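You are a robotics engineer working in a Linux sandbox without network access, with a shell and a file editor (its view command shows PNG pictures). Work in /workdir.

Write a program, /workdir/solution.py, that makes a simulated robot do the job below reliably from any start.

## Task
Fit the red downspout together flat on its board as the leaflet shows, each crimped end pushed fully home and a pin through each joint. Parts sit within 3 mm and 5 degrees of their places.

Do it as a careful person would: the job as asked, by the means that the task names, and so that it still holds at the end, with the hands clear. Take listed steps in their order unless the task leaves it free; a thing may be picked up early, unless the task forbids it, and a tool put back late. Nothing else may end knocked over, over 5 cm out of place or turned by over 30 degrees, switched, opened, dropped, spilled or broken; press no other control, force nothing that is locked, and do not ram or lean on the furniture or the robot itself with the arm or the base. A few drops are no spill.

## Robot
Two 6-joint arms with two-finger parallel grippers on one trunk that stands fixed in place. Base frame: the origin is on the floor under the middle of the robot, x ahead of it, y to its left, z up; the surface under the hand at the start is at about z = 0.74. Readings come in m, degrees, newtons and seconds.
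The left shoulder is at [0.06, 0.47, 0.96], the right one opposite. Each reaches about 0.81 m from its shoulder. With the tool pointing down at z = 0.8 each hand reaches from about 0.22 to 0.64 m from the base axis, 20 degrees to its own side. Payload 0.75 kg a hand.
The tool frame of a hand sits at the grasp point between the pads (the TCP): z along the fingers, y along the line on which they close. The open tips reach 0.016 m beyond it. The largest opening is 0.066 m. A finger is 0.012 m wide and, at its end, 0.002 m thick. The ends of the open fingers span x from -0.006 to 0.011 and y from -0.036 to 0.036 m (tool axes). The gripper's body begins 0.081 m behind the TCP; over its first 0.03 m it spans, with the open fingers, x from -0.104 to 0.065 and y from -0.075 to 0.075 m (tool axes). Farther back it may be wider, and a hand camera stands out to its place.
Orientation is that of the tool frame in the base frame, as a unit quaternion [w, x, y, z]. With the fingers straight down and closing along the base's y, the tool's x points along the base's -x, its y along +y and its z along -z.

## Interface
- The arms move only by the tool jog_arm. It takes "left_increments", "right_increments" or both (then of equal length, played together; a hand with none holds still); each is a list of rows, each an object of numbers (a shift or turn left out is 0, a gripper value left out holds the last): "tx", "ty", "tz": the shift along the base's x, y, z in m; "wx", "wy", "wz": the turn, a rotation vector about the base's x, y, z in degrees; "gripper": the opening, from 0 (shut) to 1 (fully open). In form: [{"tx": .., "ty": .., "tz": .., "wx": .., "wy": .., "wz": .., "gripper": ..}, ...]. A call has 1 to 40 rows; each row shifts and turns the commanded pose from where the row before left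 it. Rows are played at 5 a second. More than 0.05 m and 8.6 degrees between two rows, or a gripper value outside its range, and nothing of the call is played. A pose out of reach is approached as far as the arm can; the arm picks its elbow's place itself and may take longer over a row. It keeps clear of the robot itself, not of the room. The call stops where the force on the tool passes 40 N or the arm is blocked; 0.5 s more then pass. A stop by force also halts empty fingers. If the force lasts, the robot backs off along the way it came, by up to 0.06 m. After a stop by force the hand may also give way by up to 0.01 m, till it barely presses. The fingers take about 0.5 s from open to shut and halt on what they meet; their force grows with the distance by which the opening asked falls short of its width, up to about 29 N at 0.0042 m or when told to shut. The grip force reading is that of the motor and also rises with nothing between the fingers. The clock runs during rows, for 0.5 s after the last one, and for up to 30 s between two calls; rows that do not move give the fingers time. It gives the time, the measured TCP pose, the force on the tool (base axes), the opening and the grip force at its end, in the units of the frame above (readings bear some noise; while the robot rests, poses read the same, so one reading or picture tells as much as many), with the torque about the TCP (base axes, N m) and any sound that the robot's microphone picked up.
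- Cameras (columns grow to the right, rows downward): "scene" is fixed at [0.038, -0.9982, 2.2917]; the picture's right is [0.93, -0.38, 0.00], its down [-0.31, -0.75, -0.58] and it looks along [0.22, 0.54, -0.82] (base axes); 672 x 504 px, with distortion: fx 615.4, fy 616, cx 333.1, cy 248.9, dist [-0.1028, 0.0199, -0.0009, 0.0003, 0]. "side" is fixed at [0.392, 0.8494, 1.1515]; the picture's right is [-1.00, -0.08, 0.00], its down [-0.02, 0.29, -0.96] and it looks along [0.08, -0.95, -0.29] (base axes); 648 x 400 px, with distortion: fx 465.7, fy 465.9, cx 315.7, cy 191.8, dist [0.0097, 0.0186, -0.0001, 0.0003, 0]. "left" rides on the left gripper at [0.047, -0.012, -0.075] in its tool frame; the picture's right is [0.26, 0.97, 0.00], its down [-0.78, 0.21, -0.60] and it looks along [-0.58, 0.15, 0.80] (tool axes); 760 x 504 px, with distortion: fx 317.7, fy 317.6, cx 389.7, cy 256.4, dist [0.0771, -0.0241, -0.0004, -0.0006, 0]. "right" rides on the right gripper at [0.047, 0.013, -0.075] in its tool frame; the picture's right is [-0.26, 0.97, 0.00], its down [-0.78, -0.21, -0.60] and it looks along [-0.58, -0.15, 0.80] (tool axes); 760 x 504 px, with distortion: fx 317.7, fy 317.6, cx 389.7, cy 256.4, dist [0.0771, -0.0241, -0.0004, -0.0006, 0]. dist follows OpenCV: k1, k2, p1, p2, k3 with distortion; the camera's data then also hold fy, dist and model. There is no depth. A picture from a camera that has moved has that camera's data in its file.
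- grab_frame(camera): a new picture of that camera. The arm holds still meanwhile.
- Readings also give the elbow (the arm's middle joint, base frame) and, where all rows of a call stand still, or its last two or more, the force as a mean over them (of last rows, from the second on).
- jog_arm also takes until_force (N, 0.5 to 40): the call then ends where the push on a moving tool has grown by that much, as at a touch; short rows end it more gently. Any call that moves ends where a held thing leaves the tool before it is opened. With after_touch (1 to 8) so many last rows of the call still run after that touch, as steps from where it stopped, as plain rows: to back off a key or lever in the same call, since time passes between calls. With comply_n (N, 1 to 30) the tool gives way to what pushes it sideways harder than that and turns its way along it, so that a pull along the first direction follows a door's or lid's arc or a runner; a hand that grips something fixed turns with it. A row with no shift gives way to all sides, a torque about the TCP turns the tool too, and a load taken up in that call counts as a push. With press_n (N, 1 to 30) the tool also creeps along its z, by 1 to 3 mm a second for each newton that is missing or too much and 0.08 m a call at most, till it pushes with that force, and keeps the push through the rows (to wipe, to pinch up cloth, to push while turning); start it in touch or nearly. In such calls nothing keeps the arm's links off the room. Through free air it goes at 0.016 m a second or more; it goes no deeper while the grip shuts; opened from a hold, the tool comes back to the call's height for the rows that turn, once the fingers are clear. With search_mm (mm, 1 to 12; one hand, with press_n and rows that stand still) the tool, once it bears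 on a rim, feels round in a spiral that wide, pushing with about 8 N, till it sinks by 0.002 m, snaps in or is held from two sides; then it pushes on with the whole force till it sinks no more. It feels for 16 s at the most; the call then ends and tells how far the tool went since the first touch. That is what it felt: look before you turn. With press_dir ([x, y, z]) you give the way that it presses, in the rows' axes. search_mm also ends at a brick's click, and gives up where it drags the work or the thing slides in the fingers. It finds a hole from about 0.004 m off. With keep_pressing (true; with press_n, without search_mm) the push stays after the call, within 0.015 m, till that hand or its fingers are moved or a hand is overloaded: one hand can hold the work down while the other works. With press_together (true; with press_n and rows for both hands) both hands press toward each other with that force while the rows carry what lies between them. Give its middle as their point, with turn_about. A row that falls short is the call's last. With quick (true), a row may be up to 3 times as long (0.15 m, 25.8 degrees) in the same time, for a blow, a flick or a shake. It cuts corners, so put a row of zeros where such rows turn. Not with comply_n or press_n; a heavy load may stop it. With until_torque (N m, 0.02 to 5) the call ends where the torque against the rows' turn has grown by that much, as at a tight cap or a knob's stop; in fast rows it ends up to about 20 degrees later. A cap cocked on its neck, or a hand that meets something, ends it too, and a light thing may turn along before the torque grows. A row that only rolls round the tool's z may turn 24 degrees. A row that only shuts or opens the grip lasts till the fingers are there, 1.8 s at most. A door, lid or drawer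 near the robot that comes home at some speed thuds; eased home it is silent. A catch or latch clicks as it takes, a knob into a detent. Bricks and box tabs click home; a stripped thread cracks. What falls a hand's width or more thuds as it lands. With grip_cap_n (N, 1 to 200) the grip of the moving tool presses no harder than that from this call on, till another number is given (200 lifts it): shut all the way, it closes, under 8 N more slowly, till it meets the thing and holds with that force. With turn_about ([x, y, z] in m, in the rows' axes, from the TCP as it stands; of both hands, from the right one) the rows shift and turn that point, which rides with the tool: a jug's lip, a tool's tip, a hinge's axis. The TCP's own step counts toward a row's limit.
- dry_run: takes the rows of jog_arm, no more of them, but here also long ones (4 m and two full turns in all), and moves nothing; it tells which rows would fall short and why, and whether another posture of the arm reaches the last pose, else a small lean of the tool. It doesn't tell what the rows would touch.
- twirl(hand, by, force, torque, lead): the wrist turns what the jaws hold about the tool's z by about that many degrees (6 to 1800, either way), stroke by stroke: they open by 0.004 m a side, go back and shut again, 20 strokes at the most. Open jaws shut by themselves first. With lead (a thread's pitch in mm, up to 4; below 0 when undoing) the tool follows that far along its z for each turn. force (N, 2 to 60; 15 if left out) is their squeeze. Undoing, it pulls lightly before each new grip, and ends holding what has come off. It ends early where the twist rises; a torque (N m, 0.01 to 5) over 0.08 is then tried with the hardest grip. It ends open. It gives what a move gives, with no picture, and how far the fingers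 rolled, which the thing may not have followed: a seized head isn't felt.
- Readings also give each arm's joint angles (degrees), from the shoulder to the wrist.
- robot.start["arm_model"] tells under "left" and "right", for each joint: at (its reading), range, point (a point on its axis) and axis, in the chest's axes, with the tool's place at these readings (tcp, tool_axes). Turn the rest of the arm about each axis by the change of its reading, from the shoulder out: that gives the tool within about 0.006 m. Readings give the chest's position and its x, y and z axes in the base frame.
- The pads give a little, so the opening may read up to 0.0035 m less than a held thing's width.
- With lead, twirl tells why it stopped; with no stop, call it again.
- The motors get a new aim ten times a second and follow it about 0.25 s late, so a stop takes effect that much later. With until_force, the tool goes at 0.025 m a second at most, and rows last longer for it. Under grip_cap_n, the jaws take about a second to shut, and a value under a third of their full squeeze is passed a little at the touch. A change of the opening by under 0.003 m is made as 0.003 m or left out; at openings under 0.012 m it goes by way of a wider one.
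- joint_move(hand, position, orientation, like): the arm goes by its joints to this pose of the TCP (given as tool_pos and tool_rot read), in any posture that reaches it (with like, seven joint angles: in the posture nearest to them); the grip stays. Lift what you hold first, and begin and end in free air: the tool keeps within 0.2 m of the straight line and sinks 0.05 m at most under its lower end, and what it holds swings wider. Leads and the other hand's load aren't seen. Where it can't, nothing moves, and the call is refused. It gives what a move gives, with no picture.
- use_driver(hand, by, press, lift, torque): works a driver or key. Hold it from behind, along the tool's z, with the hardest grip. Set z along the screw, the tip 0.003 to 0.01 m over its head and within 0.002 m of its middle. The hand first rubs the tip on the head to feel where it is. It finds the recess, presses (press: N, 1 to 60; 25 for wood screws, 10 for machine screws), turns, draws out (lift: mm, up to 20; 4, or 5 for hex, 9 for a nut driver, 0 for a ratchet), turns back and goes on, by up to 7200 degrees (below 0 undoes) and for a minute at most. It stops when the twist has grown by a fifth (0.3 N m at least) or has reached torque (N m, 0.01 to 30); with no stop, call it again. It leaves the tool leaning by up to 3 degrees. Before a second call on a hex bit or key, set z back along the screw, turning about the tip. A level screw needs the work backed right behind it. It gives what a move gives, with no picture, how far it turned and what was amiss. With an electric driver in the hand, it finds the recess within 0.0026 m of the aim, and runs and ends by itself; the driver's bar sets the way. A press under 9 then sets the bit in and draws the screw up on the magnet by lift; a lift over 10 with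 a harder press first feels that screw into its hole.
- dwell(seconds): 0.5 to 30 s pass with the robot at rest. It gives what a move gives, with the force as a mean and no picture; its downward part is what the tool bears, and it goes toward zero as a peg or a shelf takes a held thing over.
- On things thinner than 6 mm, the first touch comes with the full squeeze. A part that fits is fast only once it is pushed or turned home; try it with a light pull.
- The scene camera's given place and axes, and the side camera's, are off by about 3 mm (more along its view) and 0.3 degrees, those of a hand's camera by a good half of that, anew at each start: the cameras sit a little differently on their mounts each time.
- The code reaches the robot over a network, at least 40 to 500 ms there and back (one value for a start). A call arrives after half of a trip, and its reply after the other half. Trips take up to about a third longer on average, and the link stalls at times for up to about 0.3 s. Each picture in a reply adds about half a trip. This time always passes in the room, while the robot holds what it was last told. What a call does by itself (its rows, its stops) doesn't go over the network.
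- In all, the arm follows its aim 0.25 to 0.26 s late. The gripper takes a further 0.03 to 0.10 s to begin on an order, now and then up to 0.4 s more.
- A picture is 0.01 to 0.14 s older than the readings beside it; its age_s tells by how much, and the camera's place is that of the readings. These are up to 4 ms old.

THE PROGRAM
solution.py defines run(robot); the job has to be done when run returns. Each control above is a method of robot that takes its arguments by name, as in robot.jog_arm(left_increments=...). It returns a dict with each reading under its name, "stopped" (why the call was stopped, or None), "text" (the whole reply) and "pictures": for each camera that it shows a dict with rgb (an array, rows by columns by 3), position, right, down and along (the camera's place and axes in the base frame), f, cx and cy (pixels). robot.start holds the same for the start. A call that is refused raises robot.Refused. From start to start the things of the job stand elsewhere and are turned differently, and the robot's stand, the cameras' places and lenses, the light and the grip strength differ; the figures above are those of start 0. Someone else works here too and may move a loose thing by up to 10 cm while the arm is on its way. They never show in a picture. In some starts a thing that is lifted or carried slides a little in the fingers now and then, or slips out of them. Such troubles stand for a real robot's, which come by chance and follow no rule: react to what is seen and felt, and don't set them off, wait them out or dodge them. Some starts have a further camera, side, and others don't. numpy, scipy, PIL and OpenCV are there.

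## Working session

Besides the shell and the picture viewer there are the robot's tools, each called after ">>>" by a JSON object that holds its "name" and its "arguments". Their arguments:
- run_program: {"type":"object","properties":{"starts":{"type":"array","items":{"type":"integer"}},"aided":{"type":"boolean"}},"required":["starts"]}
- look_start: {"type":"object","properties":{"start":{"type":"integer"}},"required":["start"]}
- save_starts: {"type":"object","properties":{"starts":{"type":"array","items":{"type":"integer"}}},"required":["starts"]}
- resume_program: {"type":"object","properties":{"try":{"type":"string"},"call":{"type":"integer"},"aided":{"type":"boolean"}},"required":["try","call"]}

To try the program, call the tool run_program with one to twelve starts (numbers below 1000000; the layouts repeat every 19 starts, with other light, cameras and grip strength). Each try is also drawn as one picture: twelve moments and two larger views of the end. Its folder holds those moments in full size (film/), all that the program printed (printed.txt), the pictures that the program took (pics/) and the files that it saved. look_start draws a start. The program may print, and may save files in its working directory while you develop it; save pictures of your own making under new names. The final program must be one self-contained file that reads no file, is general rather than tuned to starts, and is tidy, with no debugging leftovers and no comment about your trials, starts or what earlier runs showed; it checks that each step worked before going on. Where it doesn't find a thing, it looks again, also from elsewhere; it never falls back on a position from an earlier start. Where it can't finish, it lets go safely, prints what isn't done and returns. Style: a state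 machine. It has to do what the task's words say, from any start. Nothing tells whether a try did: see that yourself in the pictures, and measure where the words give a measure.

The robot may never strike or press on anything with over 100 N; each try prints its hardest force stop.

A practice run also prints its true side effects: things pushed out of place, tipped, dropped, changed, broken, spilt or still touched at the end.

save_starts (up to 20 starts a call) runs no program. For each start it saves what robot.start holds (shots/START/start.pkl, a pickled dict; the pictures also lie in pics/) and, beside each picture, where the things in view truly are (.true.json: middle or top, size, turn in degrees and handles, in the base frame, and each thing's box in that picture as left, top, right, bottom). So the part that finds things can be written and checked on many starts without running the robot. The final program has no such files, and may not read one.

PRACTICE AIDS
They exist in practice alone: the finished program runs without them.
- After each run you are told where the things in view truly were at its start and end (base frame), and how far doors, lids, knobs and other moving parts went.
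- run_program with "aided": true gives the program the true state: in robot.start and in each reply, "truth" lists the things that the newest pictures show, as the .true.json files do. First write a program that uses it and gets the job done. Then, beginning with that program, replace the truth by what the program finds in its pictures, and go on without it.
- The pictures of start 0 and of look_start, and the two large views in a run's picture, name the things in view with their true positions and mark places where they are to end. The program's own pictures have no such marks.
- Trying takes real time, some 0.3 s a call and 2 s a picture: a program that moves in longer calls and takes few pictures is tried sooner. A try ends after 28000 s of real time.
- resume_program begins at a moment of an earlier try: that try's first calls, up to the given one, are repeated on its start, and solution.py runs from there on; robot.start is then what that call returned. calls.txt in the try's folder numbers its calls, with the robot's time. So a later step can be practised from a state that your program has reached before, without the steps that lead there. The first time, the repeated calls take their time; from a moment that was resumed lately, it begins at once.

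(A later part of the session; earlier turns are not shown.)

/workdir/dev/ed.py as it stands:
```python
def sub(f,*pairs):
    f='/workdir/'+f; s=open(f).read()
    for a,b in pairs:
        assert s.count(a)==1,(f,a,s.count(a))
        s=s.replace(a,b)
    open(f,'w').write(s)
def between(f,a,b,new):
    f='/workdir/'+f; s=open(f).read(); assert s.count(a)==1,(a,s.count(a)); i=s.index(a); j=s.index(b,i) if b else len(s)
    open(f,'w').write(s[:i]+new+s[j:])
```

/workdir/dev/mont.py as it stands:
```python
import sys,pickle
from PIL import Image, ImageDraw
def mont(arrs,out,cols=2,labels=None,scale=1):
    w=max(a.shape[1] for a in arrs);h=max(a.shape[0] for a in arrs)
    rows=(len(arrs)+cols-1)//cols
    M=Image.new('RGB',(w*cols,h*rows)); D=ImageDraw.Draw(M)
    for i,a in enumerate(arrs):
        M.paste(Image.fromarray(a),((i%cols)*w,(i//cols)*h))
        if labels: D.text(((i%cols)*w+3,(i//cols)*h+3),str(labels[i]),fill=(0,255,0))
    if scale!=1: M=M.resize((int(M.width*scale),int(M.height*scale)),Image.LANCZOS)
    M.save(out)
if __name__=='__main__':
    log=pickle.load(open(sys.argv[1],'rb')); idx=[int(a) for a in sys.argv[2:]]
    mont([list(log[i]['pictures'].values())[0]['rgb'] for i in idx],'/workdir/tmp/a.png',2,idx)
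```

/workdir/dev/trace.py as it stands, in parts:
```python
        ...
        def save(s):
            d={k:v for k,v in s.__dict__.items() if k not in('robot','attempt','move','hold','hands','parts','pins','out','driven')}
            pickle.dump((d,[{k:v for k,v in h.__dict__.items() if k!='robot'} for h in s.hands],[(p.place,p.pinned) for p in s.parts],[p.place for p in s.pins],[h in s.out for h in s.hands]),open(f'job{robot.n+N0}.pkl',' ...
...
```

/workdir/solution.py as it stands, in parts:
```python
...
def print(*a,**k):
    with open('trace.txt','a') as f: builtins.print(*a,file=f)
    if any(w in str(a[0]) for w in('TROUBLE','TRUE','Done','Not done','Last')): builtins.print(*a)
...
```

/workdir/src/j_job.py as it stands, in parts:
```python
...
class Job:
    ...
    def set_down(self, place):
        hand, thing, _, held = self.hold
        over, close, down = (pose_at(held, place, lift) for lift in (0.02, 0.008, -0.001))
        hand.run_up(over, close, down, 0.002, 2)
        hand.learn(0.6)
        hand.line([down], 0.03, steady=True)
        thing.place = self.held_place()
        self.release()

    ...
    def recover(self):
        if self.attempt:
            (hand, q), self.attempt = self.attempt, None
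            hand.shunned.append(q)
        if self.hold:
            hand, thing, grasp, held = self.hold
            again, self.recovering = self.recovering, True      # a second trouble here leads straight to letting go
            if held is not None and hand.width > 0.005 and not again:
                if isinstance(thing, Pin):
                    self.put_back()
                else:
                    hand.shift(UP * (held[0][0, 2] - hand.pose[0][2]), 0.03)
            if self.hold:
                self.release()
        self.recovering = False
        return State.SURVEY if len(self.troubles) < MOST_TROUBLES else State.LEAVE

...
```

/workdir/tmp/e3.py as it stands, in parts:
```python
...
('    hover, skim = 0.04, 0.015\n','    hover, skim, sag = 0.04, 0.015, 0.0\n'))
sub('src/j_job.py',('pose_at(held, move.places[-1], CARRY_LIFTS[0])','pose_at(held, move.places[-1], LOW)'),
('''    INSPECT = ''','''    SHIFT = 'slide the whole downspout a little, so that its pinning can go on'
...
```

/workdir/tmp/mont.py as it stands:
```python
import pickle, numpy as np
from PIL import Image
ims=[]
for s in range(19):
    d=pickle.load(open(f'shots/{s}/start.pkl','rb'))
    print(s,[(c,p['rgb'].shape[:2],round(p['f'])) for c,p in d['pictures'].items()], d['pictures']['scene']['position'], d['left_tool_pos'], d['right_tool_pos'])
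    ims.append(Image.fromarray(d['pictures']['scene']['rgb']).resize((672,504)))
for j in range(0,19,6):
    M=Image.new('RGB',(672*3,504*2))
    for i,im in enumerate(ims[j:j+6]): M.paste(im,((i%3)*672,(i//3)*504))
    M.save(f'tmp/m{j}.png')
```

```bash
cd /workdir; cat dev/trace.py | head -120; cat dev/lib.py
```

```text
import builtins
def print(*a,**k):
    with open('trace.txt','a') as f: builtins.print(*a,file=f)
    if any(w in str(a[0]) for w in('TROUBLE','TRUE','Done','Not done','Last')): builtins.print(*a)
_lu=link_up
def link_up(parts,tops):
    o=[p.place for p in parts]; _lu(parts,tops); print('     tops',*['%s%s'%('BSALCM'[i],((x-parts[i].hole())[:2]*1e3).round(1)) for i,x in tops.items()],'gaps',*['%.1f'%(1e3*seam(parts,*s)[0]) for s in STEPS],'moved',*['%s%s'%('BSALCM'[i],(relative(compose(o[i],p.middle),compose(p.place,p.middle))*[1e3,1e3,1]).round(1)) for i,p in enumerate(parts)])
def main(robot):
    resume=RESUME
    T0=robot.truth; t00=time.time()
    class J(Job):
        G=None
        def nm(s,t): return 'p' if isinstance(t,Pin) else 'BSALCM'[s.parts.index(t)]
        def err(s,t):
            if s.G is None or not robot.truth: return ''
            T=things(robot,s.G)
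            try: q=min(true_pins(T),key=lambda q:norm(q[:2]-t.place[:2])) if isinstance(t,Pin) else true_of(t,t.place,T)
            except ValueError: return s.nm(t)+'?'
            return s.nm(t)+str((relative(q,t.place)*[1e3,1e3,1]).round(1))
        def observe(s,views,th,reach=.006):
            old=[t.place for t in th]
            try: Job.observe(s,views,th,reach)
            finally: print('     seen',robot.n,*[s.err(t)+' moved'+str((relative(o,t.place)*[1e3,1e3,1]).round(1)) for t,o in zip(th,old)])
        def sink_pin(s,part,tip,target):
            hand=s.hold[0]; f=lambda:((hand.pose[0]+hand.pose[1]@tip-target)*1e3).round(1); tr=[f()]; old=hand.shift
            def sh(*a): old(*a); tr.append(f())
            hand.shift=sh
            try: ok=Job.sink_pin(s,part,tip,target)
            finally: del hand.shift
            print('       sink',robot.n,ok,'tip',(tip*1e3).round(1),'aim',(to_local(part.place,target)[:2]*1e3-[15,0]).round(1),*tr); return ok
        def slide_home(s,moving,fixed,shut):
            hand,part,_,held=s.hold; old=hand.play; tr=[]; sg=1 if moving<fixed else -1
            nose=np.r_[part.station(part.length*(sg>0))[:2],BOARD_Z]; loc=(nose-held[0][0])@held[1][0]
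            def f():
                keep=part.place; part.place=s.held_place(); g=seam(s.parts,moving,fixed); part.place=keep
                tr.append('%.1f/%.1f/%.0f/z%.1f'%((g[0]-shut)*1e3,g[1]*1e3,g[2],((hand.pose[0]+hand.pose[1]@loc)[2]-BOARD_Z)*1e3))
            def pl(r): old(r); f()
            f(); hand.play=pl
            try: Job.slide_home(s,moving,fixed,shut)
            finally: del hand.play; print('       slide',*tr)
        def straighten(s):
            hand=s.move.hand; old=hand.play; tr=[]
            def pl(r):
                old(r)
                if s.hold:
                    g=pose_at(s.move.grasp.pose,compose(s.move.thing.place,relative(*s.move.places))); p=hand.pose; e=(p[0]-g[0])@rot_z(heading(g[1][:,1])-90)*1e3
                    if e[2]<20: tr.append('%s%.1f/%.1f/z%.1f/%.1f'%('o' if hand.width>.06 else 'S',*e,to_turn(p[1]@g[1].T)[2]))
            hand.play=pl
            try: return Job.straighten(s)
            finally: del hand.play; print('       nudge',*tr)
        def take(s,hand,thing,grasp):
            held=Job.take(s,hand,thing,grasp)
            if held is not None: print('     held',robot.n,((held[0]-grasp.pose[0])[0]*1e3).round(1),to_turn(held[1][0]@grasp.pose[1][0].T).round(1),hand.width)
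            return held
        def locate(s,views):
            if s.G is None and T0:
                try: s.G=anchor(views,[t for t in T0 if 'board' in t['name']][0])
                except Exception as e: print('no anchor',e)
            ok=Job.locate(s,views); keep=robot.truth
            if not s.moves: robot.truth=T0
            print('  located',ok,*[s.err(t) or s.nm(t) if t.place is not None else s.nm(t)+'-NONE' for t in s.parts+s.pins]); robot.truth=keep
            return ok
        def note_standing_pins(s,views,parts):
            Job.note_standing_pins(s,views,parts)
            if len(s.built)==5: print('     standing',[[int(h) for h in (pin_stands(v,p) for v in views) if h is not None] for p in parts])
        def run(s,state=State.SURVEY):
            while state is not State.END:
                if state is State.DECIDE: s.save()
                else:
                    d=''
                    if state in(State.CARRY,State.PUSH,State.STRAIGHTEN,State.SHIFT):
                        m=s.move; g=m.grasp; d=f"{s.nm(m.thing)} {m.hand.side} lean{g.lean[0]:.0f} tw{g.twist[0]:.0f} tilt{np.degrees(np.arcsin(g.pose[1][0,2,1])):.0f} w{g.width[0]*1e3:.0f}/{g.opening[0]*1e3:.0f} lift{m.lift} cost{m.cost:.1f} {m.thing.place.round(3)}->{m.places[-1].round(3)}"
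                    if state is State.PIN: d=f"{s.nm(s.parts[max(s.step)])} {s.move[0].side} lean{s.move[2].lean[0]:.0f} tw{s.move[2].twist[0]:.0f} {s.move[1].place.round(3)}"
                    print(f'{robot.n} [{time.time()-t00:.0f}s]',state.name,d,flush=True)
                was=state
                try: state=getattr(s,state.name.lower())()
                except (Trouble,robot.Refused) as e:
                    s.troubles.append(str(e)); print('  !! TROUBLE',robot.n,e,flush=True); state=State.RECOVER if state is not State.LEAVE else State.END
                    if len(s.troubles)>STOP_AT: return
                if was is State.INSPECT and s.skews:
                    f=lambda k,fin:[s.nm(s.parts[i])+str((np.r_[(to_world(k[i].place,k[i].middle)-to_world(fin[i].place,k[i].middle))[:2]*1e3,wrap(k[i].place[2]-fin[i].place[2])]).round(1)) for i in (2,1,0,4,5)]
                    print('     skew',*['%.1f'%(1e3*x) for x in s.skews.values()],*f(s.parts,assembly(s.parts,s.parts[3].place)[0]),'L',s.parts[3].place,'kinks',np.array([seam(s.parts,*t)[2] for t in STEPS]).round(1))
                    if robot.truth and s.G is not None:
                        robot.grab_frame(camera='scene')
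                        try: k=fine_truth(robot.truth); print('     true        ',*f(k,assembly(k,k[3].place)[0]),'L',k[3].place,'kinks',np.array([seam(k,*t)[2] for t in STEPS]).round(1),'tilts',[t['tilt'] for t in robot.truth if 'sheet pin' in t['name']])
                        except Exception as e: print('     no truth',e)
                if was is State.MEASURE: print('     seam',*[s.nm(s.parts[i]) for i in s.step],(seam(s.parts,*s.step)*[1e3,1e3,1]).round(1),'gap %.1f'%(1e3*s.gaps.get(s.step,np.nan)))
        def save(s):
            d={k:v for k,v in s.__dict__.items() if k not in('robot','attempt','move','hold','hands','parts','pins','out','driven')}
            pickle.dump((d,[{k:v for k,v in h.__dict__.items() if k!='robot'} for h in s.hands],[(p.place,p.pinned) for p in s.parts],[p.place for p in s.pins],[h in s.out for h in s.hands]),open(f'job{robot.n+N0}.pkl','wb'))
    j=J(robot); N0=0
    if resume:
        d,hs,ps,pins,out=pickle.load(open(f'/workdir/runs/{resume[0]}/job{resume[1]}.pkl','rb')); j.__dict__.update(d); robot.n=resume[1]; j.troubles=[]; j.gaps=d.get('gaps',d.get('measured')); j.skews={}
        for h,x in zip(j.hands,hs): h.__dict__.update(x)
        for p,x in zip(j.parts,ps): p.place,p.pinned=x
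        j.driven=[p for p in j.parts if p.pinned]; j.pins=[Pin(p) for p in pins]; j.out=[h for h,o in zip(j.hands,out) if o]
    if EXPERIMENT: return EXPERIMENT(j,robot)
    j.run(State.DECIDE if resume else State.SURVEY)
    robot.grab_frame(camera='scene')
    if robot.truth:
        T=things(robot,(0,np.zeros(3))); k=make_kit()
        if j.G is not None and all(q.place is not None for q in j.parts):
            for p,q in zip(k,j.parts): p.place=true_of(q,q.place,things(robot,j.G))
            print('TRUE seams',*[(seam(k,*s)*[1e3,1e3,1]).round(1) for s in STEPS])
STOP_AT=2
RESUME=None
EXPERIMENT=None
import glob,pickle,json,sys,time
exec(''.join(open(f).read() for f in sorted(glob.glob('/workdir/src/[a-y]_*.py'))))
np.set_printoptions(precision=4,suppress=True,linewidth=200)
sys.path.insert(0,'/workdir/dev')
from mont import mont
from PIL import Image
exec(open('/workdir/dev/devkit.py').read())
def arms_of(f):
    hs,kw=pickle.load(open(f,'rb')); arms={}
    for d in hs: a=Arm(d['side']); a.errors=d['errors']; arms[d['side']]=a
    return arms,kw
def pic(f):
    j=json.load(open(f[:-4]+'.json')); j['rgb']=np.array(Image.open(f).convert('RGB')); j['position']=np.array(j['position']); return j
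def views_of(run,arms):
    return {f.split('/')[-1][:-4]:View(arms[f.split('_')[-1][:-4]],pic(f)) for f in sorted(glob.glob(f'/workdir/runs/{run}/pics/*.png')) if f.split('_')[-1][:-4] in arms and '/000_' not in f}
def show(v,k=2,g=.75): return (255*(cv2.resize(v.rgb,None,fx=k,fy=k,interpolation=cv2.INTER_CUBIC)/255.)**g).astype(np.uint8)
def draw(im,v,P,col=(0,255,255),k=2,r=1):
    for u in v.project(np.array(P).reshape(-1,3)):
        if abs(u).max()<5000: cv2.circle(im,(int(u[0]*k+(k-1)/2+.5),int(u[1]*k+(k-1)/2+.5)),r,col,-1)
def survey(run):
    arms,kw=arms_of(f'/workdir/runs/{run}/rig.pkl'); V=list(views_of(run,arms).values())
    if len(V)==19: V.pop(9)
    for v,(p,a) in zip(V,kw['poses']): v.place,v.axes=p,a
    class R: truth=kw.get('first',kw['truth'])
    return arms,V,things(R,kw['G'])
RUNS=[f'023_start{n}' for n in range(19,29)]
def jobstate(run,call):
    d,hs,ps,pins,out=pickle.load(open(f'/workdir/runs/{run}/job{call}.pkl','rb')); arms={}
    for x in hs: a=Arm(x['side']); a.errors=x['errors']; a.tint=x['tint']; arms[a.side]=a
    kit=make_kit()
    for p,x in zip(kit,ps): p.place,p.pinned=x
    return d,arms,kit,[Pin(p) for p in pins]
import functools
@functools.cache
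def getlog(run): return pickle.load(open(f'/workdir/runs/{run}/log.pkl','rb'))
@functools.cache
def picmap(run):
    """call number -> picture file"""
    log=getlog(run); calls=[n for n,k,kw,r in log if k=='grab_frame']
    fs=sorted(glob.glob(f'/workdir/runs/{run}/pics/*.png'),key=lambda f:int(f.split('/')[-1].split('_')[0]))
    fs=[f for f in fs if '/000_' not in f]
    return dict(zip(calls[::-1],fs[::-1]))
def view_at(run,call,arms):
    f=picmap(run)[call]; sd=f.split('_')[-1][:-4]
    arms[sd].width=[r[sd+'_width'] for n,k,kw,r in getlog(run) if (n<call or n==1) and sd+'_width' in r][-1]
    return View(arms[f.split('_')[-1][:-4]],pic(f))
def offjob(run,call):
    d,arms,kit,pins=jobstate(run,call); j=Job.__new__(Job); j.__dict__.update(d); j.hands=list(arms.values()); j.parts,j.pins=kit,pins; return j,arms
def truth_at(run,a,b,G):
    """things as last told between calls a and b"""
    out=[]
    for n,k,kw,r in pickle.load(open(f'/workdir/runs/{run}/log.pkl','rb')):
        if a<=n<=b and r.get('truth'):
            class R: truth=r['truth']
            for t in things(R,G): out=[o for o in out if not(o['name']==t['name'] and norm(o['p']-t['p'])<.02)]+[t]
    return out
def errs(j,T): return ' '.join('BSALCM'[i]+(str((relative(true_of(p,p.place,T),p.place)*[1e3,1e3,1]).round(1)) if p.place is not None else '-') for i,p in enumerate(j.parts))
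```

```bash
cd /workdir; cat src/[a-y]_*.py > solution.py; python -m py_compile solution.py; python -m pyflakes solution.py 2>&1 | head; python - <<'E'
import ast,re,collections
src=open('/workdir/solution.py').read(); t=ast.parse(src)
defs=[]
for n in ast.walk(t):
    if isinstance(n,(ast.FunctionDef,ast.ClassDef)): defs.append(n.name)
for n in t.body:
    if isinstance(n,ast.Assign):
        for x in n.targets:
            defs+= [y.id for y in ast.walk(x) if isinstance(y,ast.Name)]
for n in ast.walk(t):
    if isinstance(n,ast.Attribute) and isinstance(n.ctx,ast.Store): defs.append(n.attr)
use=collections.Counter()
for n in ast.walk(t):
    if isinstance(n,ast.Name) and isinstance(n.ctx,ast.Load): use[n.id]+=1
    if isinstance(n,ast.Attribute) and isinstance(n.ctx,ast.Load): use[n.attr]+=1
print(sorted({d for d in defs if not use[d]}))
# unused locals/args
for f in ast.walk(t):
    if isinstance(f,ast.FunctionDef):
        st={n.id for n in ast.walk(f) if isinstance(n,ast.Name) and isinstance(n.ctx,ast.Store)}|{a.arg for a in f.args.args}
        ld={n.id for n in ast.walk(f) if isinstance(n,ast.Name) and isinstance(n.ctx,ast.Load)}
        if st-ld-{'_','self'}: print(f.name,st-ld-{'_','self'})
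print(max(map(len,src.splitlines())))
E
(python dev/sim.py 0 1 2 3 4 5 6 7 8 9 > tmp/sim_a.txt 2>&1 &); timeout 560 python dev/sim.py 10 11 12 13 14 15 16 17 18 > tmp/sim_b.txt 2>&1; cat tmp/sim_a.txt tmp/sim_b.txt
```

```text
python3.13: No module named pyflakes
['__add__', '__getitem__', 'carry', 'decide', 'inspect', 'leave', 'measure', 'recover', 'survey']
recover {'grasp'}
140
0 True 24 p-l-25(0.4) p-r-12(0.6) S-r-25(0.5)[4s] p-r48T(2.4) p-l-12(0.3) A-l12(0.9) A>l25(4.9) S-r0(0.1)[4s] S^l35(1.7) S>l12(0.4) B-l0(0.5) B>l0(2.1) C-r0(0.5) C>r0(4.4) M-r12(0.4) M>r0(0.1) PINr35 PINl35 PINr30 PINr35 p-r12T(2.7) PINr35
1 True 23 p-l0(0.0) p-l0(0.0)[3s] A-l0(0.7) A>l0(4.5) S-r0(0.1)[5s] S^l35(1.8) S>l0(0.2) B-l0(0.5) B>l0(2.1) C-r0(0.5) C>r-35(2.9) M-r0(0.1) M>r0(0.1) PINr35 PINl35 PINl35 PINl42 p-l0(0.2) PINr35
2 True 24 p-l0(0.0) p-l0(0.1) p-l0(0.1) A-l0(0.7) A>l0(4.5) S-r25(0.7)[5s] S^l25(1.6) S>l0(0.2) B-l0(0.5) B>l0(2.1) C-r-12(0.7) C>r-25(4.8) M-r0(0.1) M>r0(0.1) PINl35 PINl35 PINl35 p-l0(0.0) PINl35 p-l-12(0.4) PINr35
3 True 17 p-l12(0.3) A-l12(0.9) A>l25(5.4) S-l0(0.2) S>l12(0.4) B-l0(0.5) B>l0(2.1) C-r0(0.5) C>r0(4.4) M-r0(0.1) M>r0(0.1) PINr35 p-r37E(1.5) PINl35 p-r-12(0.8) PINl35 p-r-12(0.5) PINr35 PINr35
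4 True 22 p-r0(0.1) p-r25(0.4) S-l0(0.1) A-l0(0.7) A>l0(4.5) S-l0(0.1) S>l0(0.2) B-l0(0.5) B>l0(2.1) C-r0(0.5) C>r-25(2.6) M-r0(0.1) M>r0(0.1) PINr35 PINr35 PINl35 p-r0E(1.8) PINr35 p-l12(0.2) PINr35
5 True 19 p-l0(1.0) p-l-12(0.2) p-l25(0.6) A-l12(0.9) A>l25(4.9) S-r0(0.1)[4s] S^l53(2.1) S>l12(0.4) B-l0(0.5) B>l0(2.1) C-r0(0.5) C>r0(4.4) M-r0(0.1) M>r0(0.1) PINr35 PINl35 PINr30 p-l-12(1.2) PINl35 p-r25t-14T(4.1) PINr35
6 True 25 p-l0(0.0)[4s] A-l0(0.7) A>l0(4.5) S^l-12(1.2)[4s] S>l0(0.2) B-l0(0.5) B>l0(2.1) C-r-12(0.7) C>r-25(4.8) M-r0(0.1) M>r0(0.1) PINl35 PINl35 p-l0(0.0) PINl35 p-l37E(2.4) PINl35 p^l-48T(4.9) PINr35
7 True 14 p-l-12E(5.1) p-r0E(4.5) A-l0(0.7) A>l0(4.5) S-l0(0.3) S>l0(0.2) B-l0(0.5) B>l0(2.1) C-r0(0.5) C>r-25(2.6) M-r0(0.1) M>r0(0.1) PINr35 PINr35 PINl35 p-r0(0.5) PINr35 p-r0(0.0) PINr35
10 True 21 p-l0(0.1) p-l0(0.0) A-l12(0.9) A>l25(5.0) S-l25(0.9) S>l12(0.4) B-l0(0.5) B>l0(2.1) C-r0(0.5) C>r0(4.4) M-r0(0.1) M>r0(0.1) PINr35 PINl35 PINr30 p-l-12(1.8) PINr35 p-r25E(1.5) PINr35
11 True 13 p-l0(0.1) A-l0(0.7) A>l25(3.0) S-l0(0.1) S>l0(0.2) B-l0(0.5) B>l0(2.1) C-r0(0.5) C>r-35(3.4) M-r0(0.1) M>r0(0.1) PINl35 PINl35 PINl35 p-l0(0.1) PINl35 p-r0(0.1) PINr35
12 True 25 p-l0(0.0) p-l0(0.0) p-l0(0.4) A-l0(0.7) A>l0(4.5) S^l-25(2.0) S>l0(0.2) B-l0(0.5) B>l0(2.1) C-r0(0.5) C>r-25(2.6) M-r0(0.1) M>r0(0.1) PINr35 PINl35 PINl35 p-r0T(1.6) PINr35 p-l37(3.2) PINr35
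13 True 28 p-l0(0.0) A^l0(1.4) A>l0(4.5) S-r0(0.1)[5s] S^l53(2.4) S>l0(0.2) B-l0(0.5) B>l0(2.1) C-r0(0.5) C>r-35(3.0) M-r0(0.1) M>r0(0.1) p-r0(0.0) PINr35 PINl35 PINl35 p-l-25(0.3) PINr35 p-l-12T(2.8) PINr35
14 True 13 p-l-25(0.5) p-l0(0.0) A-l0(0.8) A>l12(4.7) S-l-12(0.8) S>l0(0.2) B-l0(0.5) B>l0(2.1) C-r0(0.5) C>r0(4.4) M-r12(0.9) M>r0(0.1) PINr35 PINl35 p-r12(0.8) PINl35 p-r-25(0.6) PINl35 p-r0(0.6) PINr35
15 True 17 p-l0(0.1) p-l25(0.6) p-l-37T(2.2) A-l25(1.1) A>l35(5.1) S-r0(0.1)[3s] S^l53(2.8) S>l12(0.5) B-l0(0.5) B>l12(2.1) C-r0(0.5) C>r-35(3.3) M-r0(0.1) M>r0(0.1) PINr35 PINr35 PINl35 p-l12(0.3) PINl35 p-r0(0.6) PINr35
16 True 27 p-r25(0.5) p-l-12(0.3) p-l-12(0.4) p-l0E(2.8)[4s] A-l0(0.9) A>l25(2.9) S-l0(0.3) S>l0(0.2) B-l0(0.5) B>l0(2.1) C-r0(0.5) C>r-35(3.4) M-r0(0.1) M>r0(0.1) PINr35 PINl35 PINl35 PINl35 p-r-48t14(4.8) PINr35
17 True 20 p-l0(0.2) p-l0(0.0) A-l0(0.7) A>l0(4.5) S-r0(0.1)[5s] S^l25(1.6) S>l0(0.2) B-l0(0.5) B>l0(2.1) C-r0(0.5) C>r-35(3.0) M-r0(0.1) M>r0(0.1) PINr35 PINl35 PINl35 p-r-12T(3.0) PINr35 p-l-12(2.5) PINr35
18 True 23 p-l-12(1.1) A-l12(0.9) A>l25(4.9) S-r0(0.1)[4s] S^l35(1.7) S>l0(0.3) B-l0(0.5) B>l0(2.1) C-r0(0.5) C>r0(1.8) M-r0(0.1) M>r0(0.1) PINr35 PINr35 p-r-12(0.5) PINl35 p-r-12(2.0) PINr35 p-r37E(3.4) PINr35
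```

```bash
cd /workdir; sleep 20; tail -2 tmp/sim_a.txt; python - <<'E'
import sys; sys.path.insert(0,'dev')
from ed import sub
sub('src/j_job.py',("""            hand, thing, grasp, held = self.hold
            again""","""            hand, thing, _, held = self.hold
            again"""))
E
cat src/[a-y]_*.py > solution.py; python -m py_compile solution.py; rm -rf tmp/src_046; cp -r src tmp/src_046; cp solution.py tmp/solution_046.py; pgrep -f sim.py
```

```text
8 True 22 p-l0(0.3) A-l12(0.9) A>l25(4.9) S-r0(0.1)[5s] S^l45(2.2) S>l12(0.4) B-l0(0.5) B>l0(2.1) C-r0(0.5) C>r0(4.4) M-r0(0.1) M>r0(0.1) p-r12E(3.1) PINr35 PINl35 p-r0(0.1) PINl35 p-r-25T(3.8) PINr35 p-r37t8E(3.5) PINr35
9 True 16 p-l0T(1.6) p-l0(0.2) A-l0(0.7) A>l0(4.5) S-l0(0.1) S>l0(0.2) B-l0(0.5) B>l0(2.1) C-r0(0.5) C>r-25(2.6) M-r0(0.1) M>r0(0.1) PINr35 PINl35 PINr30 p-r-48(3.1) PINr35 p-l0(0.1) PINr35
```

>>> {"name": "run_program", "arguments": {"starts": [200,201,202,203,204,205,206,207,208,209]}}

```text
start 200: the program ran to its end; ended at 1298 s after 562 calls; force stops 0; side effects: none; picture: runs/046_start200/film.png
truly, at the start (base frame, m): red elbow middle [0.396, 0.31, 0.792], turned -90.0 degrees; short red pipe middle [0.531, -0.015, 0.792], turned -29.0 degrees; red elbow middle [0.584, 0.293, 0.792], turned -15.0 degrees; long red pipe middle [0.635, -0.089, 0.792], turned -90.0 degrees; red elbow middle [0.599, -0.41, 0.792], turned -90.0 degrees; medium red pipe middle [0.395, -0.402, 0.792], turned -100.0 degrees; sheet pin middle [0.419, 0.154, 0.758], turned 36.0 degrees; sheet pin middle [0.475, 0.169, 0.758], turned 151.0 degrees; sheet pin middle [0.384, 0.008, 0.758], turned 70.0 degrees; sheet pin middle [0.579, -0.134, 0.758], turned 175.0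 degrees; sheet pin middle [0.405, -0.129, 0.758], turned -88.0 degrees; downspout kit board middle [0.5, -0.05, 0.755], turned -90.0 degrees
truly, at the end (base frame, m): red elbow middle [0.468, 0.147, 0.792], turned -90.0 degrees; short red pipe middle [0.546, 0.1, 0.792], turned -15.0 degrees; red elbow middle [0.62, 0.043, 0.792], turned -15.0 degrees; long red pipe middle [0.644, -0.096, 0.792], turned -91.0 degrees; red elbow middle [0.606, -0.231, 0.792], turned -91.0 degrees; medium red pipe middle [0.507, -0.282, 0.792], turned -166.0 degrees; sheet pin middle [0.642, -0.182, 0.838], turned -173.0 degrees; sheet pin middle [0.645, -0.012, 0.838], turned 104.0 degrees; sheet pin middle [0.513, 0.109, 0.838], turned 121.0 degrees; sheet pin middle [0.56, -0.268, 0.838], turned -122.0 degrees; sheet pin middle [0.581, 0.091, 0.838], turned -158.0 degrees
Done: all five joints are pushed home and pinned; the parts lie within 2.0 mm of their places.

start 201: the program ran to its end; ended at 1543 s after 695 calls; force stops 0; side effects: none; picture: runs/046_start201/film.png
truly, at the start (base frame, m): red elbow middle [0.346, 0.41, 0.792], turned -90.0 degrees; short red pipe middle [0.346, 0.182, 0.792], turned 65.0 degrees; red elbow middle [0.533, 0.394, 0.792], turned -15.0 degrees; long red pipe middle [0.585, 0.011, 0.792], turned -90.0 degrees; red elbow middle [0.549, -0.31, 0.792], turned -90.0 degrees; medium red pipe middle [0.392, -0.312, 0.792], turned 165.0 degrees; sheet pin middle [0.467, 0.017, 0.758], turned -152.0 degrees; sheet pin middle [0.368, -0.085, 0.758], turned 12.0 degrees; sheet pin middle [0.396, 0.025, 0.758], turned 27.0 degrees; sheet pin middle [0.495, -0.02, 0.758], turned -140.0 degrees; sheet pin middle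 [0.513, 0.162, 0.758], turned -8.0 degrees; downspout kit board middle [0.45, 0.05, 0.755], turned -90.0 degrees
truly, at the end (base frame, m): red elbow middle [0.411, 0.254, 0.792], turned -91.0 degrees; short red pipe middle [0.489, 0.206, 0.792], turned -16.0 degrees; red elbow middle [0.563, 0.149, 0.792], turned -15.0 degrees; long red pipe middle [0.587, 0.011, 0.792], turned -90.0 degrees; red elbow middle [0.55, -0.125, 0.792], turned -91.0 degrees; medium red pipe middle [0.451, -0.177, 0.792], turned -166.0 degrees; sheet pin middle [0.588, 0.095, 0.838], turned 130.0 degrees; sheet pin middle [0.503, -0.163, 0.838], turned 33.0 degrees; sheet pin middle [0.457, 0.216, 0.838], turned 1.0 degrees; sheet pin middle [0.523, 0.196, 0.838], turned 130.0 degrees; sheet pin middle [0.587, -0.076, 0.838], turned -17.0 degrees
Done: all five joints are pushed home and pinned; the parts lie within 1.9 mm of their places.

start 202: the program ran to its end; ended at 1465 s after 663 calls; force stops 0; side effects: none; picture: runs/046_start202/film.png
truly, at the start (base frame, m): red elbow middle [0.346, 0.36, 0.792], turned -90.0 degrees; short red pipe middle [0.413, -0.072, 0.792], turned 164.0 degrees; red elbow middle [0.533, 0.344, 0.792], turned -15.0 degrees; long red pipe middle [0.585, -0.039, 0.792], turned -90.0 degrees; red elbow middle [0.549, -0.36, 0.792], turned -90.0 degrees; medium red pipe middle [0.377, -0.313, 0.792], turned 85.0 degrees; sheet pin middle [0.531, 0.183, 0.758], turned -167.0 degrees; sheet pin middle [0.426, 0.109, 0.758], turned 92.0 degrees; sheet pin middle [0.471, -0.144, 0.758], turned 66.0 degrees; sheet pin middle [0.305, 0.068, 0.758], turned -126.0 degrees; sheet pin middle [0.49, 0.108, 0.758], turned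 67.0 degrees; downspout kit board middle [0.45, 0.0, 0.755], turned -90.0 degrees
truly, at the end (base frame, m): red elbow middle [0.409, 0.203, 0.792], turned -88.0 degrees; short red pipe middle [0.489, 0.159, 0.792], turned -13.0 degrees; red elbow middle [0.565, 0.105, 0.792], turned -13.0 degrees; long red pipe middle [0.596, -0.032, 0.792], turned -88.0 degrees; red elbow middle [0.564, -0.169, 0.792], turned -88.0 degrees; medium red pipe middle [0.468, -0.226, 0.792], turned -161.0 degrees; sheet pin middle [0.592, 0.052, 0.838], turned 49.0 degrees; sheet pin middle [0.598, -0.118, 0.838], turned 155.0 degrees; sheet pin middle [0.456, 0.167, 0.838], turned -164.0 degrees; sheet pin middle [0.519, -0.209, 0.838], turned 96.0 degrees; sheet pin middle [0.524, 0.151, 0.838], turned 63.0 degrees
Done: all five joints are pushed home and pinned; the parts lie within 1.5 mm of their places.

start 203: the program ran to its end; ended at 1750 s after 763 calls; force stops 0; side effects: none; picture: runs/046_start203/film.png
truly, at the start (base frame, m): red elbow middle [0.344, 0.365, 0.792], turned -89.0 degrees; short red pipe middle [0.476, -0.089, 0.792], turned 99.0 degrees; red elbow middle [0.532, 0.35, 0.792], turned -14.0 degrees; long red pipe middle [0.588, -0.031, 0.792], turned -89.0 degrees; red elbow middle [0.556, -0.353, 0.792], turned -89.0 degrees; medium red pipe middle [0.311, -0.355, 0.792], turned -71.0 degrees; sheet pin middle [0.47, 0.202, 0.758], turned 137.0 degrees; sheet pin middle [0.538, 0.239, 0.758], turned -138.0 degrees; sheet pin middle [0.507, 0.055, 0.758], turned 151.0 degrees; sheet pin middle [0.409, -0.107, 0.758], turned 167.0 degrees; sheet pin middle [0.452, -0.009, 0.758], turned 65.0 degrees; downspout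 kit board middle [0.453, 0.006, 0.755], turned -89.0 degrees
truly, at the end (base frame, m): red elbow middle [0.412, 0.207, 0.792], turned -89.0 degrees; short red pipe middle [0.492, 0.162, 0.792], turned -14.0 degrees; red elbow middle [0.567, 0.107, 0.792], turned -14.0 degrees; long red pipe middle [0.595, -0.031, 0.792], turned -89.0 degrees; red elbow middle [0.56, -0.168, 0.792], turned -90.0 degrees; medium red pipe middle [0.462, -0.222, 0.792], turned -165.0 degrees; sheet pin middle [0.527, 0.154, 0.838], turned 6.0 degrees; sheet pin middle [0.593, 0.053, 0.838], turned 57.0 degrees; sheet pin middle [0.46, 0.17, 0.838], turned 23.0 degrees; sheet pin middle [0.596, -0.118, 0.838], turned 81.0 degrees; sheet pin middle [0.514, -0.208, 0.838], turned 4.0 degrees
Done: all five joints are pushed home and pinned; the parts lie within 2.0 mm of their places.

start 204: the program ran to its end; ended at 1309 s after 589 calls; force stops 0; side effects: none; picture: runs/046_start204/film.png
truly, at the start (base frame, m): red elbow middle [0.396, 0.36, 0.792], turned -90.0 degrees; short red pipe middle [0.495, 0.046, 0.792], turned 171.0 degrees; red elbow middle [0.584, 0.343, 0.792], turned -15.0 degrees; long red pipe middle [0.635, -0.039, 0.792], turned -90.0 degrees; red elbow middle [0.599, -0.36, 0.792], turned -90.0 degrees; medium red pipe middle [0.369, -0.365, 0.792], turned 8.0 degrees; sheet pin middle [0.5, -0.056, 0.758], turned 78.0 degrees; sheet pin middle [0.387, 0.246, 0.758], turned -140.0 degrees; sheet pin middle [0.426, 0.169, 0.758], turned -5.0 degrees; sheet pin middle [0.403, -0.01, 0.758], turned 0.0 degrees; sheet pin middle [0.515, -0.111, 0.758], turned 6.0 degrees; downspout kit board middle [0.5, 0.0, 0.755],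 turned -90.0 degrees
truly, at the end (base frame, m): red elbow middle [0.468, 0.202, 0.792], turned -91.0 degrees; short red pipe middle [0.547, 0.153, 0.792], turned -16.0 degrees; red elbow middle [0.62, 0.094, 0.792], turned -16.0 degrees; long red pipe middle [0.642, -0.045, 0.792], turned -91.0 degrees; red elbow middle [0.603, -0.18, 0.792], turned -91.0 degrees; medium red pipe middle [0.504, -0.229, 0.792], turned -166.0 degrees; sheet pin middle [0.514, 0.162, 0.838], turned 158.0 degrees; sheet pin middle [0.644, 0.04, 0.838], turned 125.0 degrees; sheet pin middle [0.581, 0.143, 0.838], turned 64.0 degrees; sheet pin middle [0.64, -0.13, 0.838], turned 62.0 degrees; sheet pin middle [0.557, -0.217, 0.838], turned -172.0 degrees
Done: all five joints are pushed home and pinned; the parts lie within 1.9 mm of their places.

start 205: the program ran to its end; ended at 1875 s after 755 calls; force stops 0; side effects: none; picture: runs/046_start205/film.png
truly, at the start (base frame, m): red elbow middle [0.396, 0.26, 0.792], turned -90.0 degrees; short red pipe middle [0.485, -0.169, 0.792], turned -5.0 degrees; red elbow middle [0.584, 0.243, 0.792], turned -15.0 degrees; long red pipe middle [0.635, -0.139, 0.792], turned -90.0 degrees; red elbow middle [0.599, -0.46, 0.792], turned -90.0 degrees; medium red pipe middle [0.452, -0.383, 0.792], turned 177.0 degrees; sheet pin middle [0.491, 0.139, 0.758], turned 86.0 degrees; sheet pin middle [0.396, -0.02, 0.758], turned -163.0 degrees; sheet pin middle [0.478, -0.056, 0.758], turned -135.0 degrees; sheet pin middle [0.534, 0.045, 0.758], turned -115.0 degrees; sheet pin middle [0.56, -0.015, 0.758], turned 75.0 degrees; downspout kit board middle [0.5, -0.1, 0.755], turned -90.0 degrees
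truly, at the end (base frame, m): red elbow middle [0.483, 0.094, 0.792], turned -95.0 degrees; short red pipe middle [0.556, 0.039, 0.792], turned -21.0 degrees; red elbow middle [0.627, -0.024, 0.792], turned -19.0 degrees; long red pipe middle [0.641, -0.164, 0.792], turned -95.0 degrees; red elbow middle [0.594, -0.297, 0.792], turned -95.0 degrees; medium red pipe middle [0.491, -0.34, 0.792], turned -170.0 degrees; sheet pin middle [0.591, 0.026, 0.838], turned -15.0 degrees; sheet pin middle [0.648, -0.08, 0.838], turned 144.0 degrees; sheet pin middle [0.524, 0.051, 0.838], turned -31.0 degrees; sheet pin middle [0.634, -0.25, 0.838], turned 73.0 degrees; sheet pin middle [0.545, -0.33, 0.838], turned 57.0 degrees
Done: all five joints are pushed home and pinned; the parts lie within 2.5 mm of their places.

start 206: the program ran to its end; ended at 1566 s after 679 calls; force stops 0; side effects: none; picture: runs/046_start206/film.png
truly, at the start (base frame, m): red elbow middle [0.342, 0.368, 0.792], turned -62.0 degrees; short red pipe middle [0.444, 0.121, 0.792], turned -38.0 degrees; red elbow middle [0.532, 0.398, 0.792], turned -15.0 degrees; long red pipe middle [0.582, 0.016, 0.792], turned -90.0 degrees; red elbow middle [0.544, -0.305, 0.792], turned -90.0 degrees; medium red pipe middle [0.359, -0.224, 0.792], turned -52.0 degrees; sheet pin middle [0.522, -0.072, 0.758], turned -36.0 degrees; sheet pin middle [0.515, 0.21, 0.758], turned 162.0 degrees; sheet pin middle [0.365, 0.191, 0.758], turned 15.0 degrees; sheet pin middle [0.474, 0.203, 0.758], turned -137.0 degrees; sheet pin middle [0.338, -0.013, 0.758], turned -147.0 degrees; downspout kit board middle [0.447, 0.055, 0.755], turned -90.0 degrees
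truly, at the end (base frame, m): red elbow middle [0.414, 0.26, 0.792], turned -92.0 degrees; short red pipe middle [0.491, 0.211, 0.792], turned -17.0 degrees; red elbow middle [0.563, 0.153, 0.792], turned -17.0 degrees; long red pipe middle [0.585, 0.014, 0.792], turned -91.0 degrees; red elbow middle [0.546, -0.122, 0.792], turned -91.0 degrees; medium red pipe middle [0.447, -0.172, 0.792], turned -166.0 degrees; sheet pin middle [0.583, -0.072, 0.838], turned 136.0 degrees; sheet pin middle [0.587, 0.098, 0.838], turned 54.0 degrees; sheet pin middle [0.499, -0.159, 0.838], turned -34.0 degrees
Done: all five joints are pushed home and pinned; the parts lie within 2.3 mm of their places.

start 207: the program ran to its end; ended at 1311 s after 549 calls; force stops 0; side effects: none; picture: runs/046_start207/film.png
truly, at the start (base frame, m): red elbow middle [0.316, 0.333, 0.792], turned 36.0 degrees; short red pipe middle [0.398, -0.125, 0.792], turned 48.0 degrees; red elbow middle [0.529, 0.351, 0.792], turned -14.0 degrees; long red pipe middle [0.588, -0.03, 0.792], turned -89.0 degrees; red elbow middle [0.558, -0.352, 0.792], turned -89.0 degrees; medium red pipe middle [0.308, -0.283, 0.792], turned 70.0 degrees; sheet pin middle [0.339, 0.115, 0.758], turned -45.0 degrees; sheet pin middle [0.328, 0.185, 0.758], turned -114.0 degrees; sheet pin middle [0.51, -0.051, 0.758], turned 124.0 degrees; sheet pin middle [0.478, 0.085, 0.758], turned 129.0 degrees; sheet pin middle [0.457, 0.168, 0.758], turned -46.0 degrees; downspout kit board middle [0.452, 0.007, 0.755], turned -89.0 degrees
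truly, at the end (base frame, m): red elbow middle [0.409, 0.208, 0.792], turned -89.0 degrees; short red pipe middle [0.488, 0.162, 0.792], turned -14.0 degrees; red elbow middle [0.563, 0.107, 0.792], turned -14.0 degrees; long red pipe middle [0.591, -0.031, 0.792], turned -89.0 degrees; red elbow middle [0.557, -0.169, 0.792], turned -89.0 degrees; medium red pipe middle [0.46, -0.223, 0.792], turned -164.0 degrees; sheet pin middle [0.523, 0.154, 0.838], turned 83.0 degrees; sheet pin middle [0.592, -0.117, 0.838], turned 150.0 degrees; sheet pin middle [0.455, 0.17, 0.838], turned 50.0 degrees; sheet pin middle [0.513, -0.209, 0.838], turned 148.0 degrees; sheet pin middle [0.589, 0.054, 0.838], turned 18.0 degrees
Done: all five joints are pushed home and pinned; the parts lie within 1.6 mm of their places.

start 208: the program ran to its end; ended at 1819 s after 773 calls; force stops 0; side effects: none; picture: runs/046_start208/film.png
truly, at the start (base frame, m): red elbow middle [0.339, 0.246, 0.792], turned 115.0 degrees; short red pipe middle [0.456, -0.103, 0.792], turned 96.0 degrees; red elbow middle [0.533, 0.244, 0.792], turned -15.0 degrees; long red pipe middle [0.585, -0.139, 0.792], turned -90.0 degrees; red elbow middle [0.549, -0.46, 0.792], turned -90.0 degrees; medium red pipe middle [0.377, -0.384, 0.792], turned 154.0 degrees; sheet pin middle [0.444, 0.025, 0.758], turned 43.0 degrees; sheet pin middle [0.426, -0.217, 0.758], turned -134.0 degrees; sheet pin middle [0.524, -0.198, 0.758], turned 87.0 degrees; sheet pin middle [0.421, -0.014, 0.758], turned 176.0 degrees; sheet pin middle [0.529, -0.024, 0.758], turned -148.0 degrees; downspout kit board middle [0.45, -0.1, 0.755], turned -90.0 degrees
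truly, at the end (base frame, m): red elbow middle [0.413, 0.099, 0.792], turned -90.0 degrees; short red pipe middle [0.493, 0.052, 0.792], turned -15.0 degrees; red elbow middle [0.568, -0.005, 0.792], turned -14.0 degrees; long red pipe middle [0.593, -0.144, 0.792], turned -90.0 degrees; red elbow middle [0.557, -0.28, 0.792], turned -91.0 degrees; medium red pipe middle [0.458, -0.33, 0.792], turned -166.0 degrees; sheet pin middle [0.593, -0.059, 0.838], turned 156.0 degrees; sheet pin middle [0.528, 0.042, 0.838], turned 64.0 degrees; sheet pin middle [0.46, 0.061, 0.838], turned 86.0 degrees; sheet pin middle [0.51, -0.318, 0.838], turned 11.0 degrees; sheet pin middle [0.593, -0.229, 0.838], turned -171.0 degrees
Done: all five joints are pushed home and pinned; the parts lie within 2.2 mm of their places.

start 209: the program ran to its end; ended at 1784 s after 740 calls; force stops 0; side effects: none; picture: runs/046_start209/film.png
truly, at the start (base frame, m): red elbow middle [0.363, 0.259, 0.792], turned -176.0 degrees; short red pipe middle [0.508, -0.043, 0.792], turned -88.0 degrees; red elbow middle [0.584, 0.293, 0.792], turned -15.0 degrees; long red pipe middle [0.635, -0.089, 0.792], turned -90.0 degrees; red elbow middle [0.599, -0.41, 0.792], turned -90.0 degrees; medium red pipe middle [0.382, -0.459, 0.792], turned -14.0 degrees; sheet pin middle [0.55, 0.173, 0.758], turned 60.0 degrees; sheet pin middle [0.582, -0.093, 0.758], turned -135.0 degrees; sheet pin middle [0.566, -0.21, 0.758], turned 57.0 degrees; sheet pin middle [0.583, -0.004, 0.758], turned -89.0 degrees; sheet pin middle [0.47, 0.039, 0.758], turned 66.0 degrees; downspout kit board middle [0.5, -0.05, 0.755], turned -90.0 degrees
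truly, at the end (base frame, m): red elbow middle [0.472, 0.154, 0.792], turned -90.0 degrees; short red pipe middle [0.551, 0.106, 0.792], turned -16.0 degrees; red elbow middle [0.624, 0.047, 0.792], turned -16.0 degrees; long red pipe middle [0.646, -0.092, 0.792], turned -91.0 degrees; red elbow middle [0.609, -0.229, 0.792], turned -90.0 degrees; medium red pipe middle [0.511, -0.28, 0.792], turned -165.0 degrees; sheet pin middle [0.585, 0.096, 0.838], turned 17.0 degrees; sheet pin middle [0.563, -0.267, 0.838], turned 38.0 degrees; sheet pin middle [0.645, -0.179, 0.838], turned 170.0 degrees; sheet pin middle [0.519, 0.116, 0.838], turned -175.0 degrees; sheet pin middle [0.647, -0.008, 0.838], turned 124.0 degrees
Done: all five joints are pushed home and pinned; the parts lie within 2.3 mm of their places.
```

View /workdir/runs/046_start206/film.png

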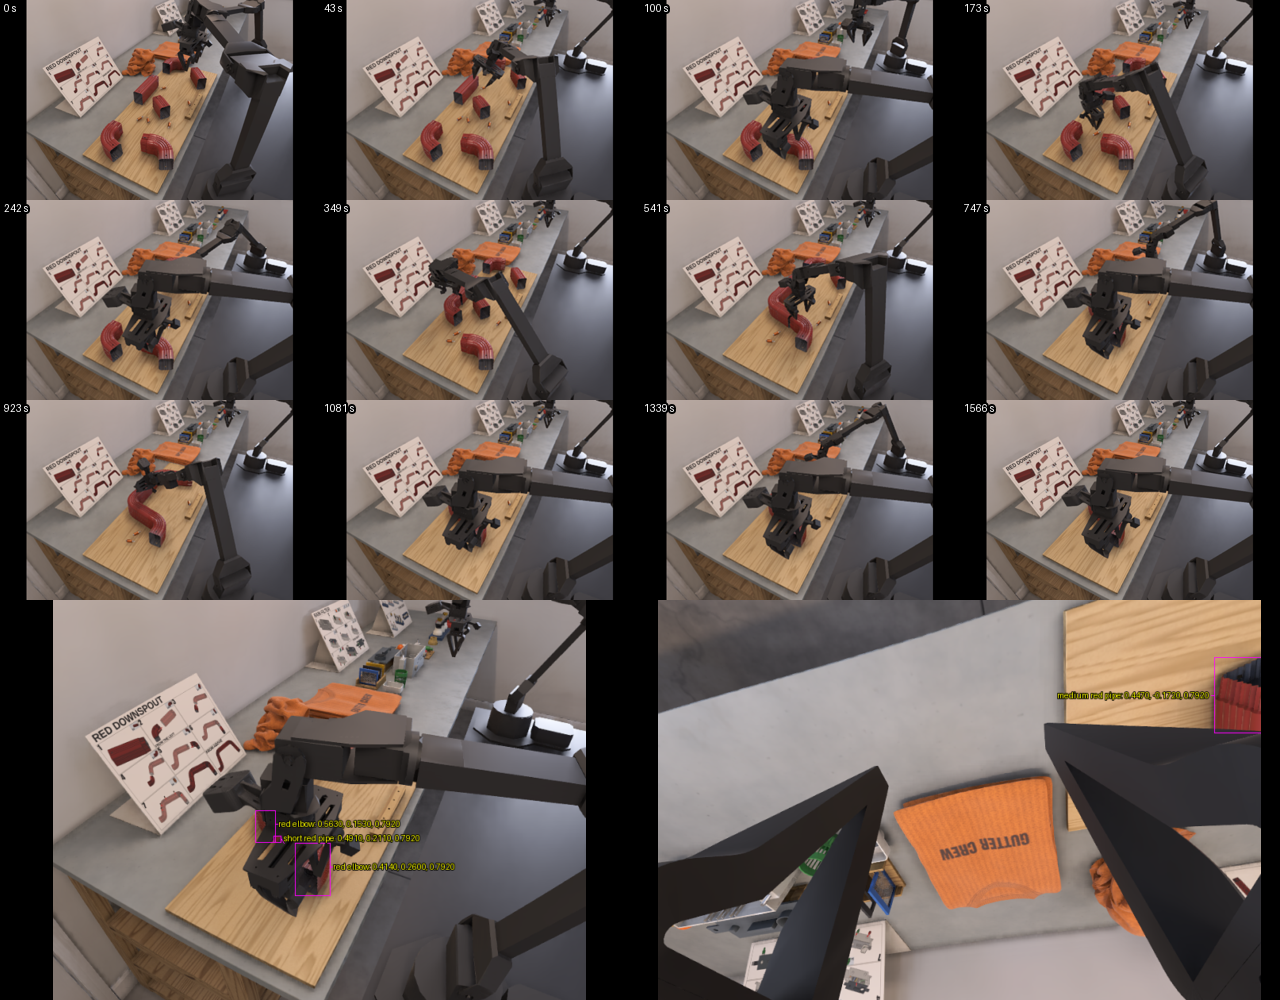

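```bash
cd /workdir; ls runs/046_start206 runs/046_start206/film; ls runs/046_start206/pics | tail -20; tail -5 runs/046_start206/calls.txt | cut -c1-300; cat runs/046_start206/printed.txt
```

```text
runs/046_start206:
calls.txt
film
film.png
pics
printed.txt
solution.py

runs/046_start206/film:
00_0s.png
01_43s.png
02_100s.png
03_173s.png
04_242s.png
05_349s.png
06_541s.png
07_747s.png
08_923s.png
09_1081s.png
10_1339s.png
11_1566s.png
704_left.json
704_left.png
720_left.json
720_left.png
722_left.json
722_left.png
724_left.json
724_left.png
726_left.json
726_left.png
728_left.json
728_left.png
730_left.json
730_left.png
733_right.json
733_right.png
735_right.json
735_right.png
737_right.json
737_right.png
675 1556.3 s jog_arm
676 1556.5 s grab_frame
677 1559.5 s jog_arm
678 1559.7 s grab_frame
679 1565.6 s jog_arm
Done: all five joints are pushed home and pinned; the parts lie within 2.3 mm of their places.
```

```bash
cd /workdir; cat dev/mont.py; python - <<'E'
import sys,glob; sys.path.insert(0,'dev')
from mont import mont
from PIL import Image; import numpy as np
fs=sorted(glob.glob('runs/046_start206/pics/*.png'),key=lambda f:int(f.split('/')[-1].split('_')[0]))[-9:]
print(fs)
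ims=[Image.open(f).convert('RGB').resize((570,378)) for f in fs]
W=Image.new('RGB',(570*3,378*3))
for k,i in enumerate(ims): W.paste(i,(570*(k%3),378*(k//3)))
W.save('tmp/a.png')
E
```

```text
import sys,pickle
from PIL import Image, ImageDraw
def mont(arrs,out,cols=2,labels=None,scale=1):
    w=max(a.shape[1] for a in arrs);h=max(a.shape[0] for a in arrs)
    rows=(len(arrs)+cols-1)//cols
    M=Image.new('RGB',(w*cols,h*rows)); D=ImageDraw.Draw(M)
    for i,a in enumerate(arrs):
        M.paste(Image.fromarray(a),((i%cols)*w,(i//cols)*h))
        if labels: D.text(((i%cols)*w+3,(i//cols)*h+3),str(labels[i]),fill=(0,255,0))
    if scale!=1: M=M.resize((int(M.width*scale),int(M.height*scale)),Image.LANCZOS)
    M.save(out)
if __name__=='__main__':
    log=pickle.load(open(sys.argv[1],'rb')); idx=[int(a) for a in sys.argv[2:]]
    mont([list(log[i]['pictures'].values())[0]['rgb'] for i in idx],'/workdir/tmp/a.png',2,idx)
['runs/046_start206/pics/720_left.png', 'runs/046_start206/pics/722_left.png', 'runs/046_start206/pics/724_left.png', 'runs/046_start206/pics/726_left.png', 'runs/046_start206/pics/728_left.png', 'runs/046_start206/pics/730_left.png', 'runs/046_start206/pics/733_right.png', 'runs/046_start206/pics/735_right.png', 'runs/046_start206/pics/737_right.png']
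```

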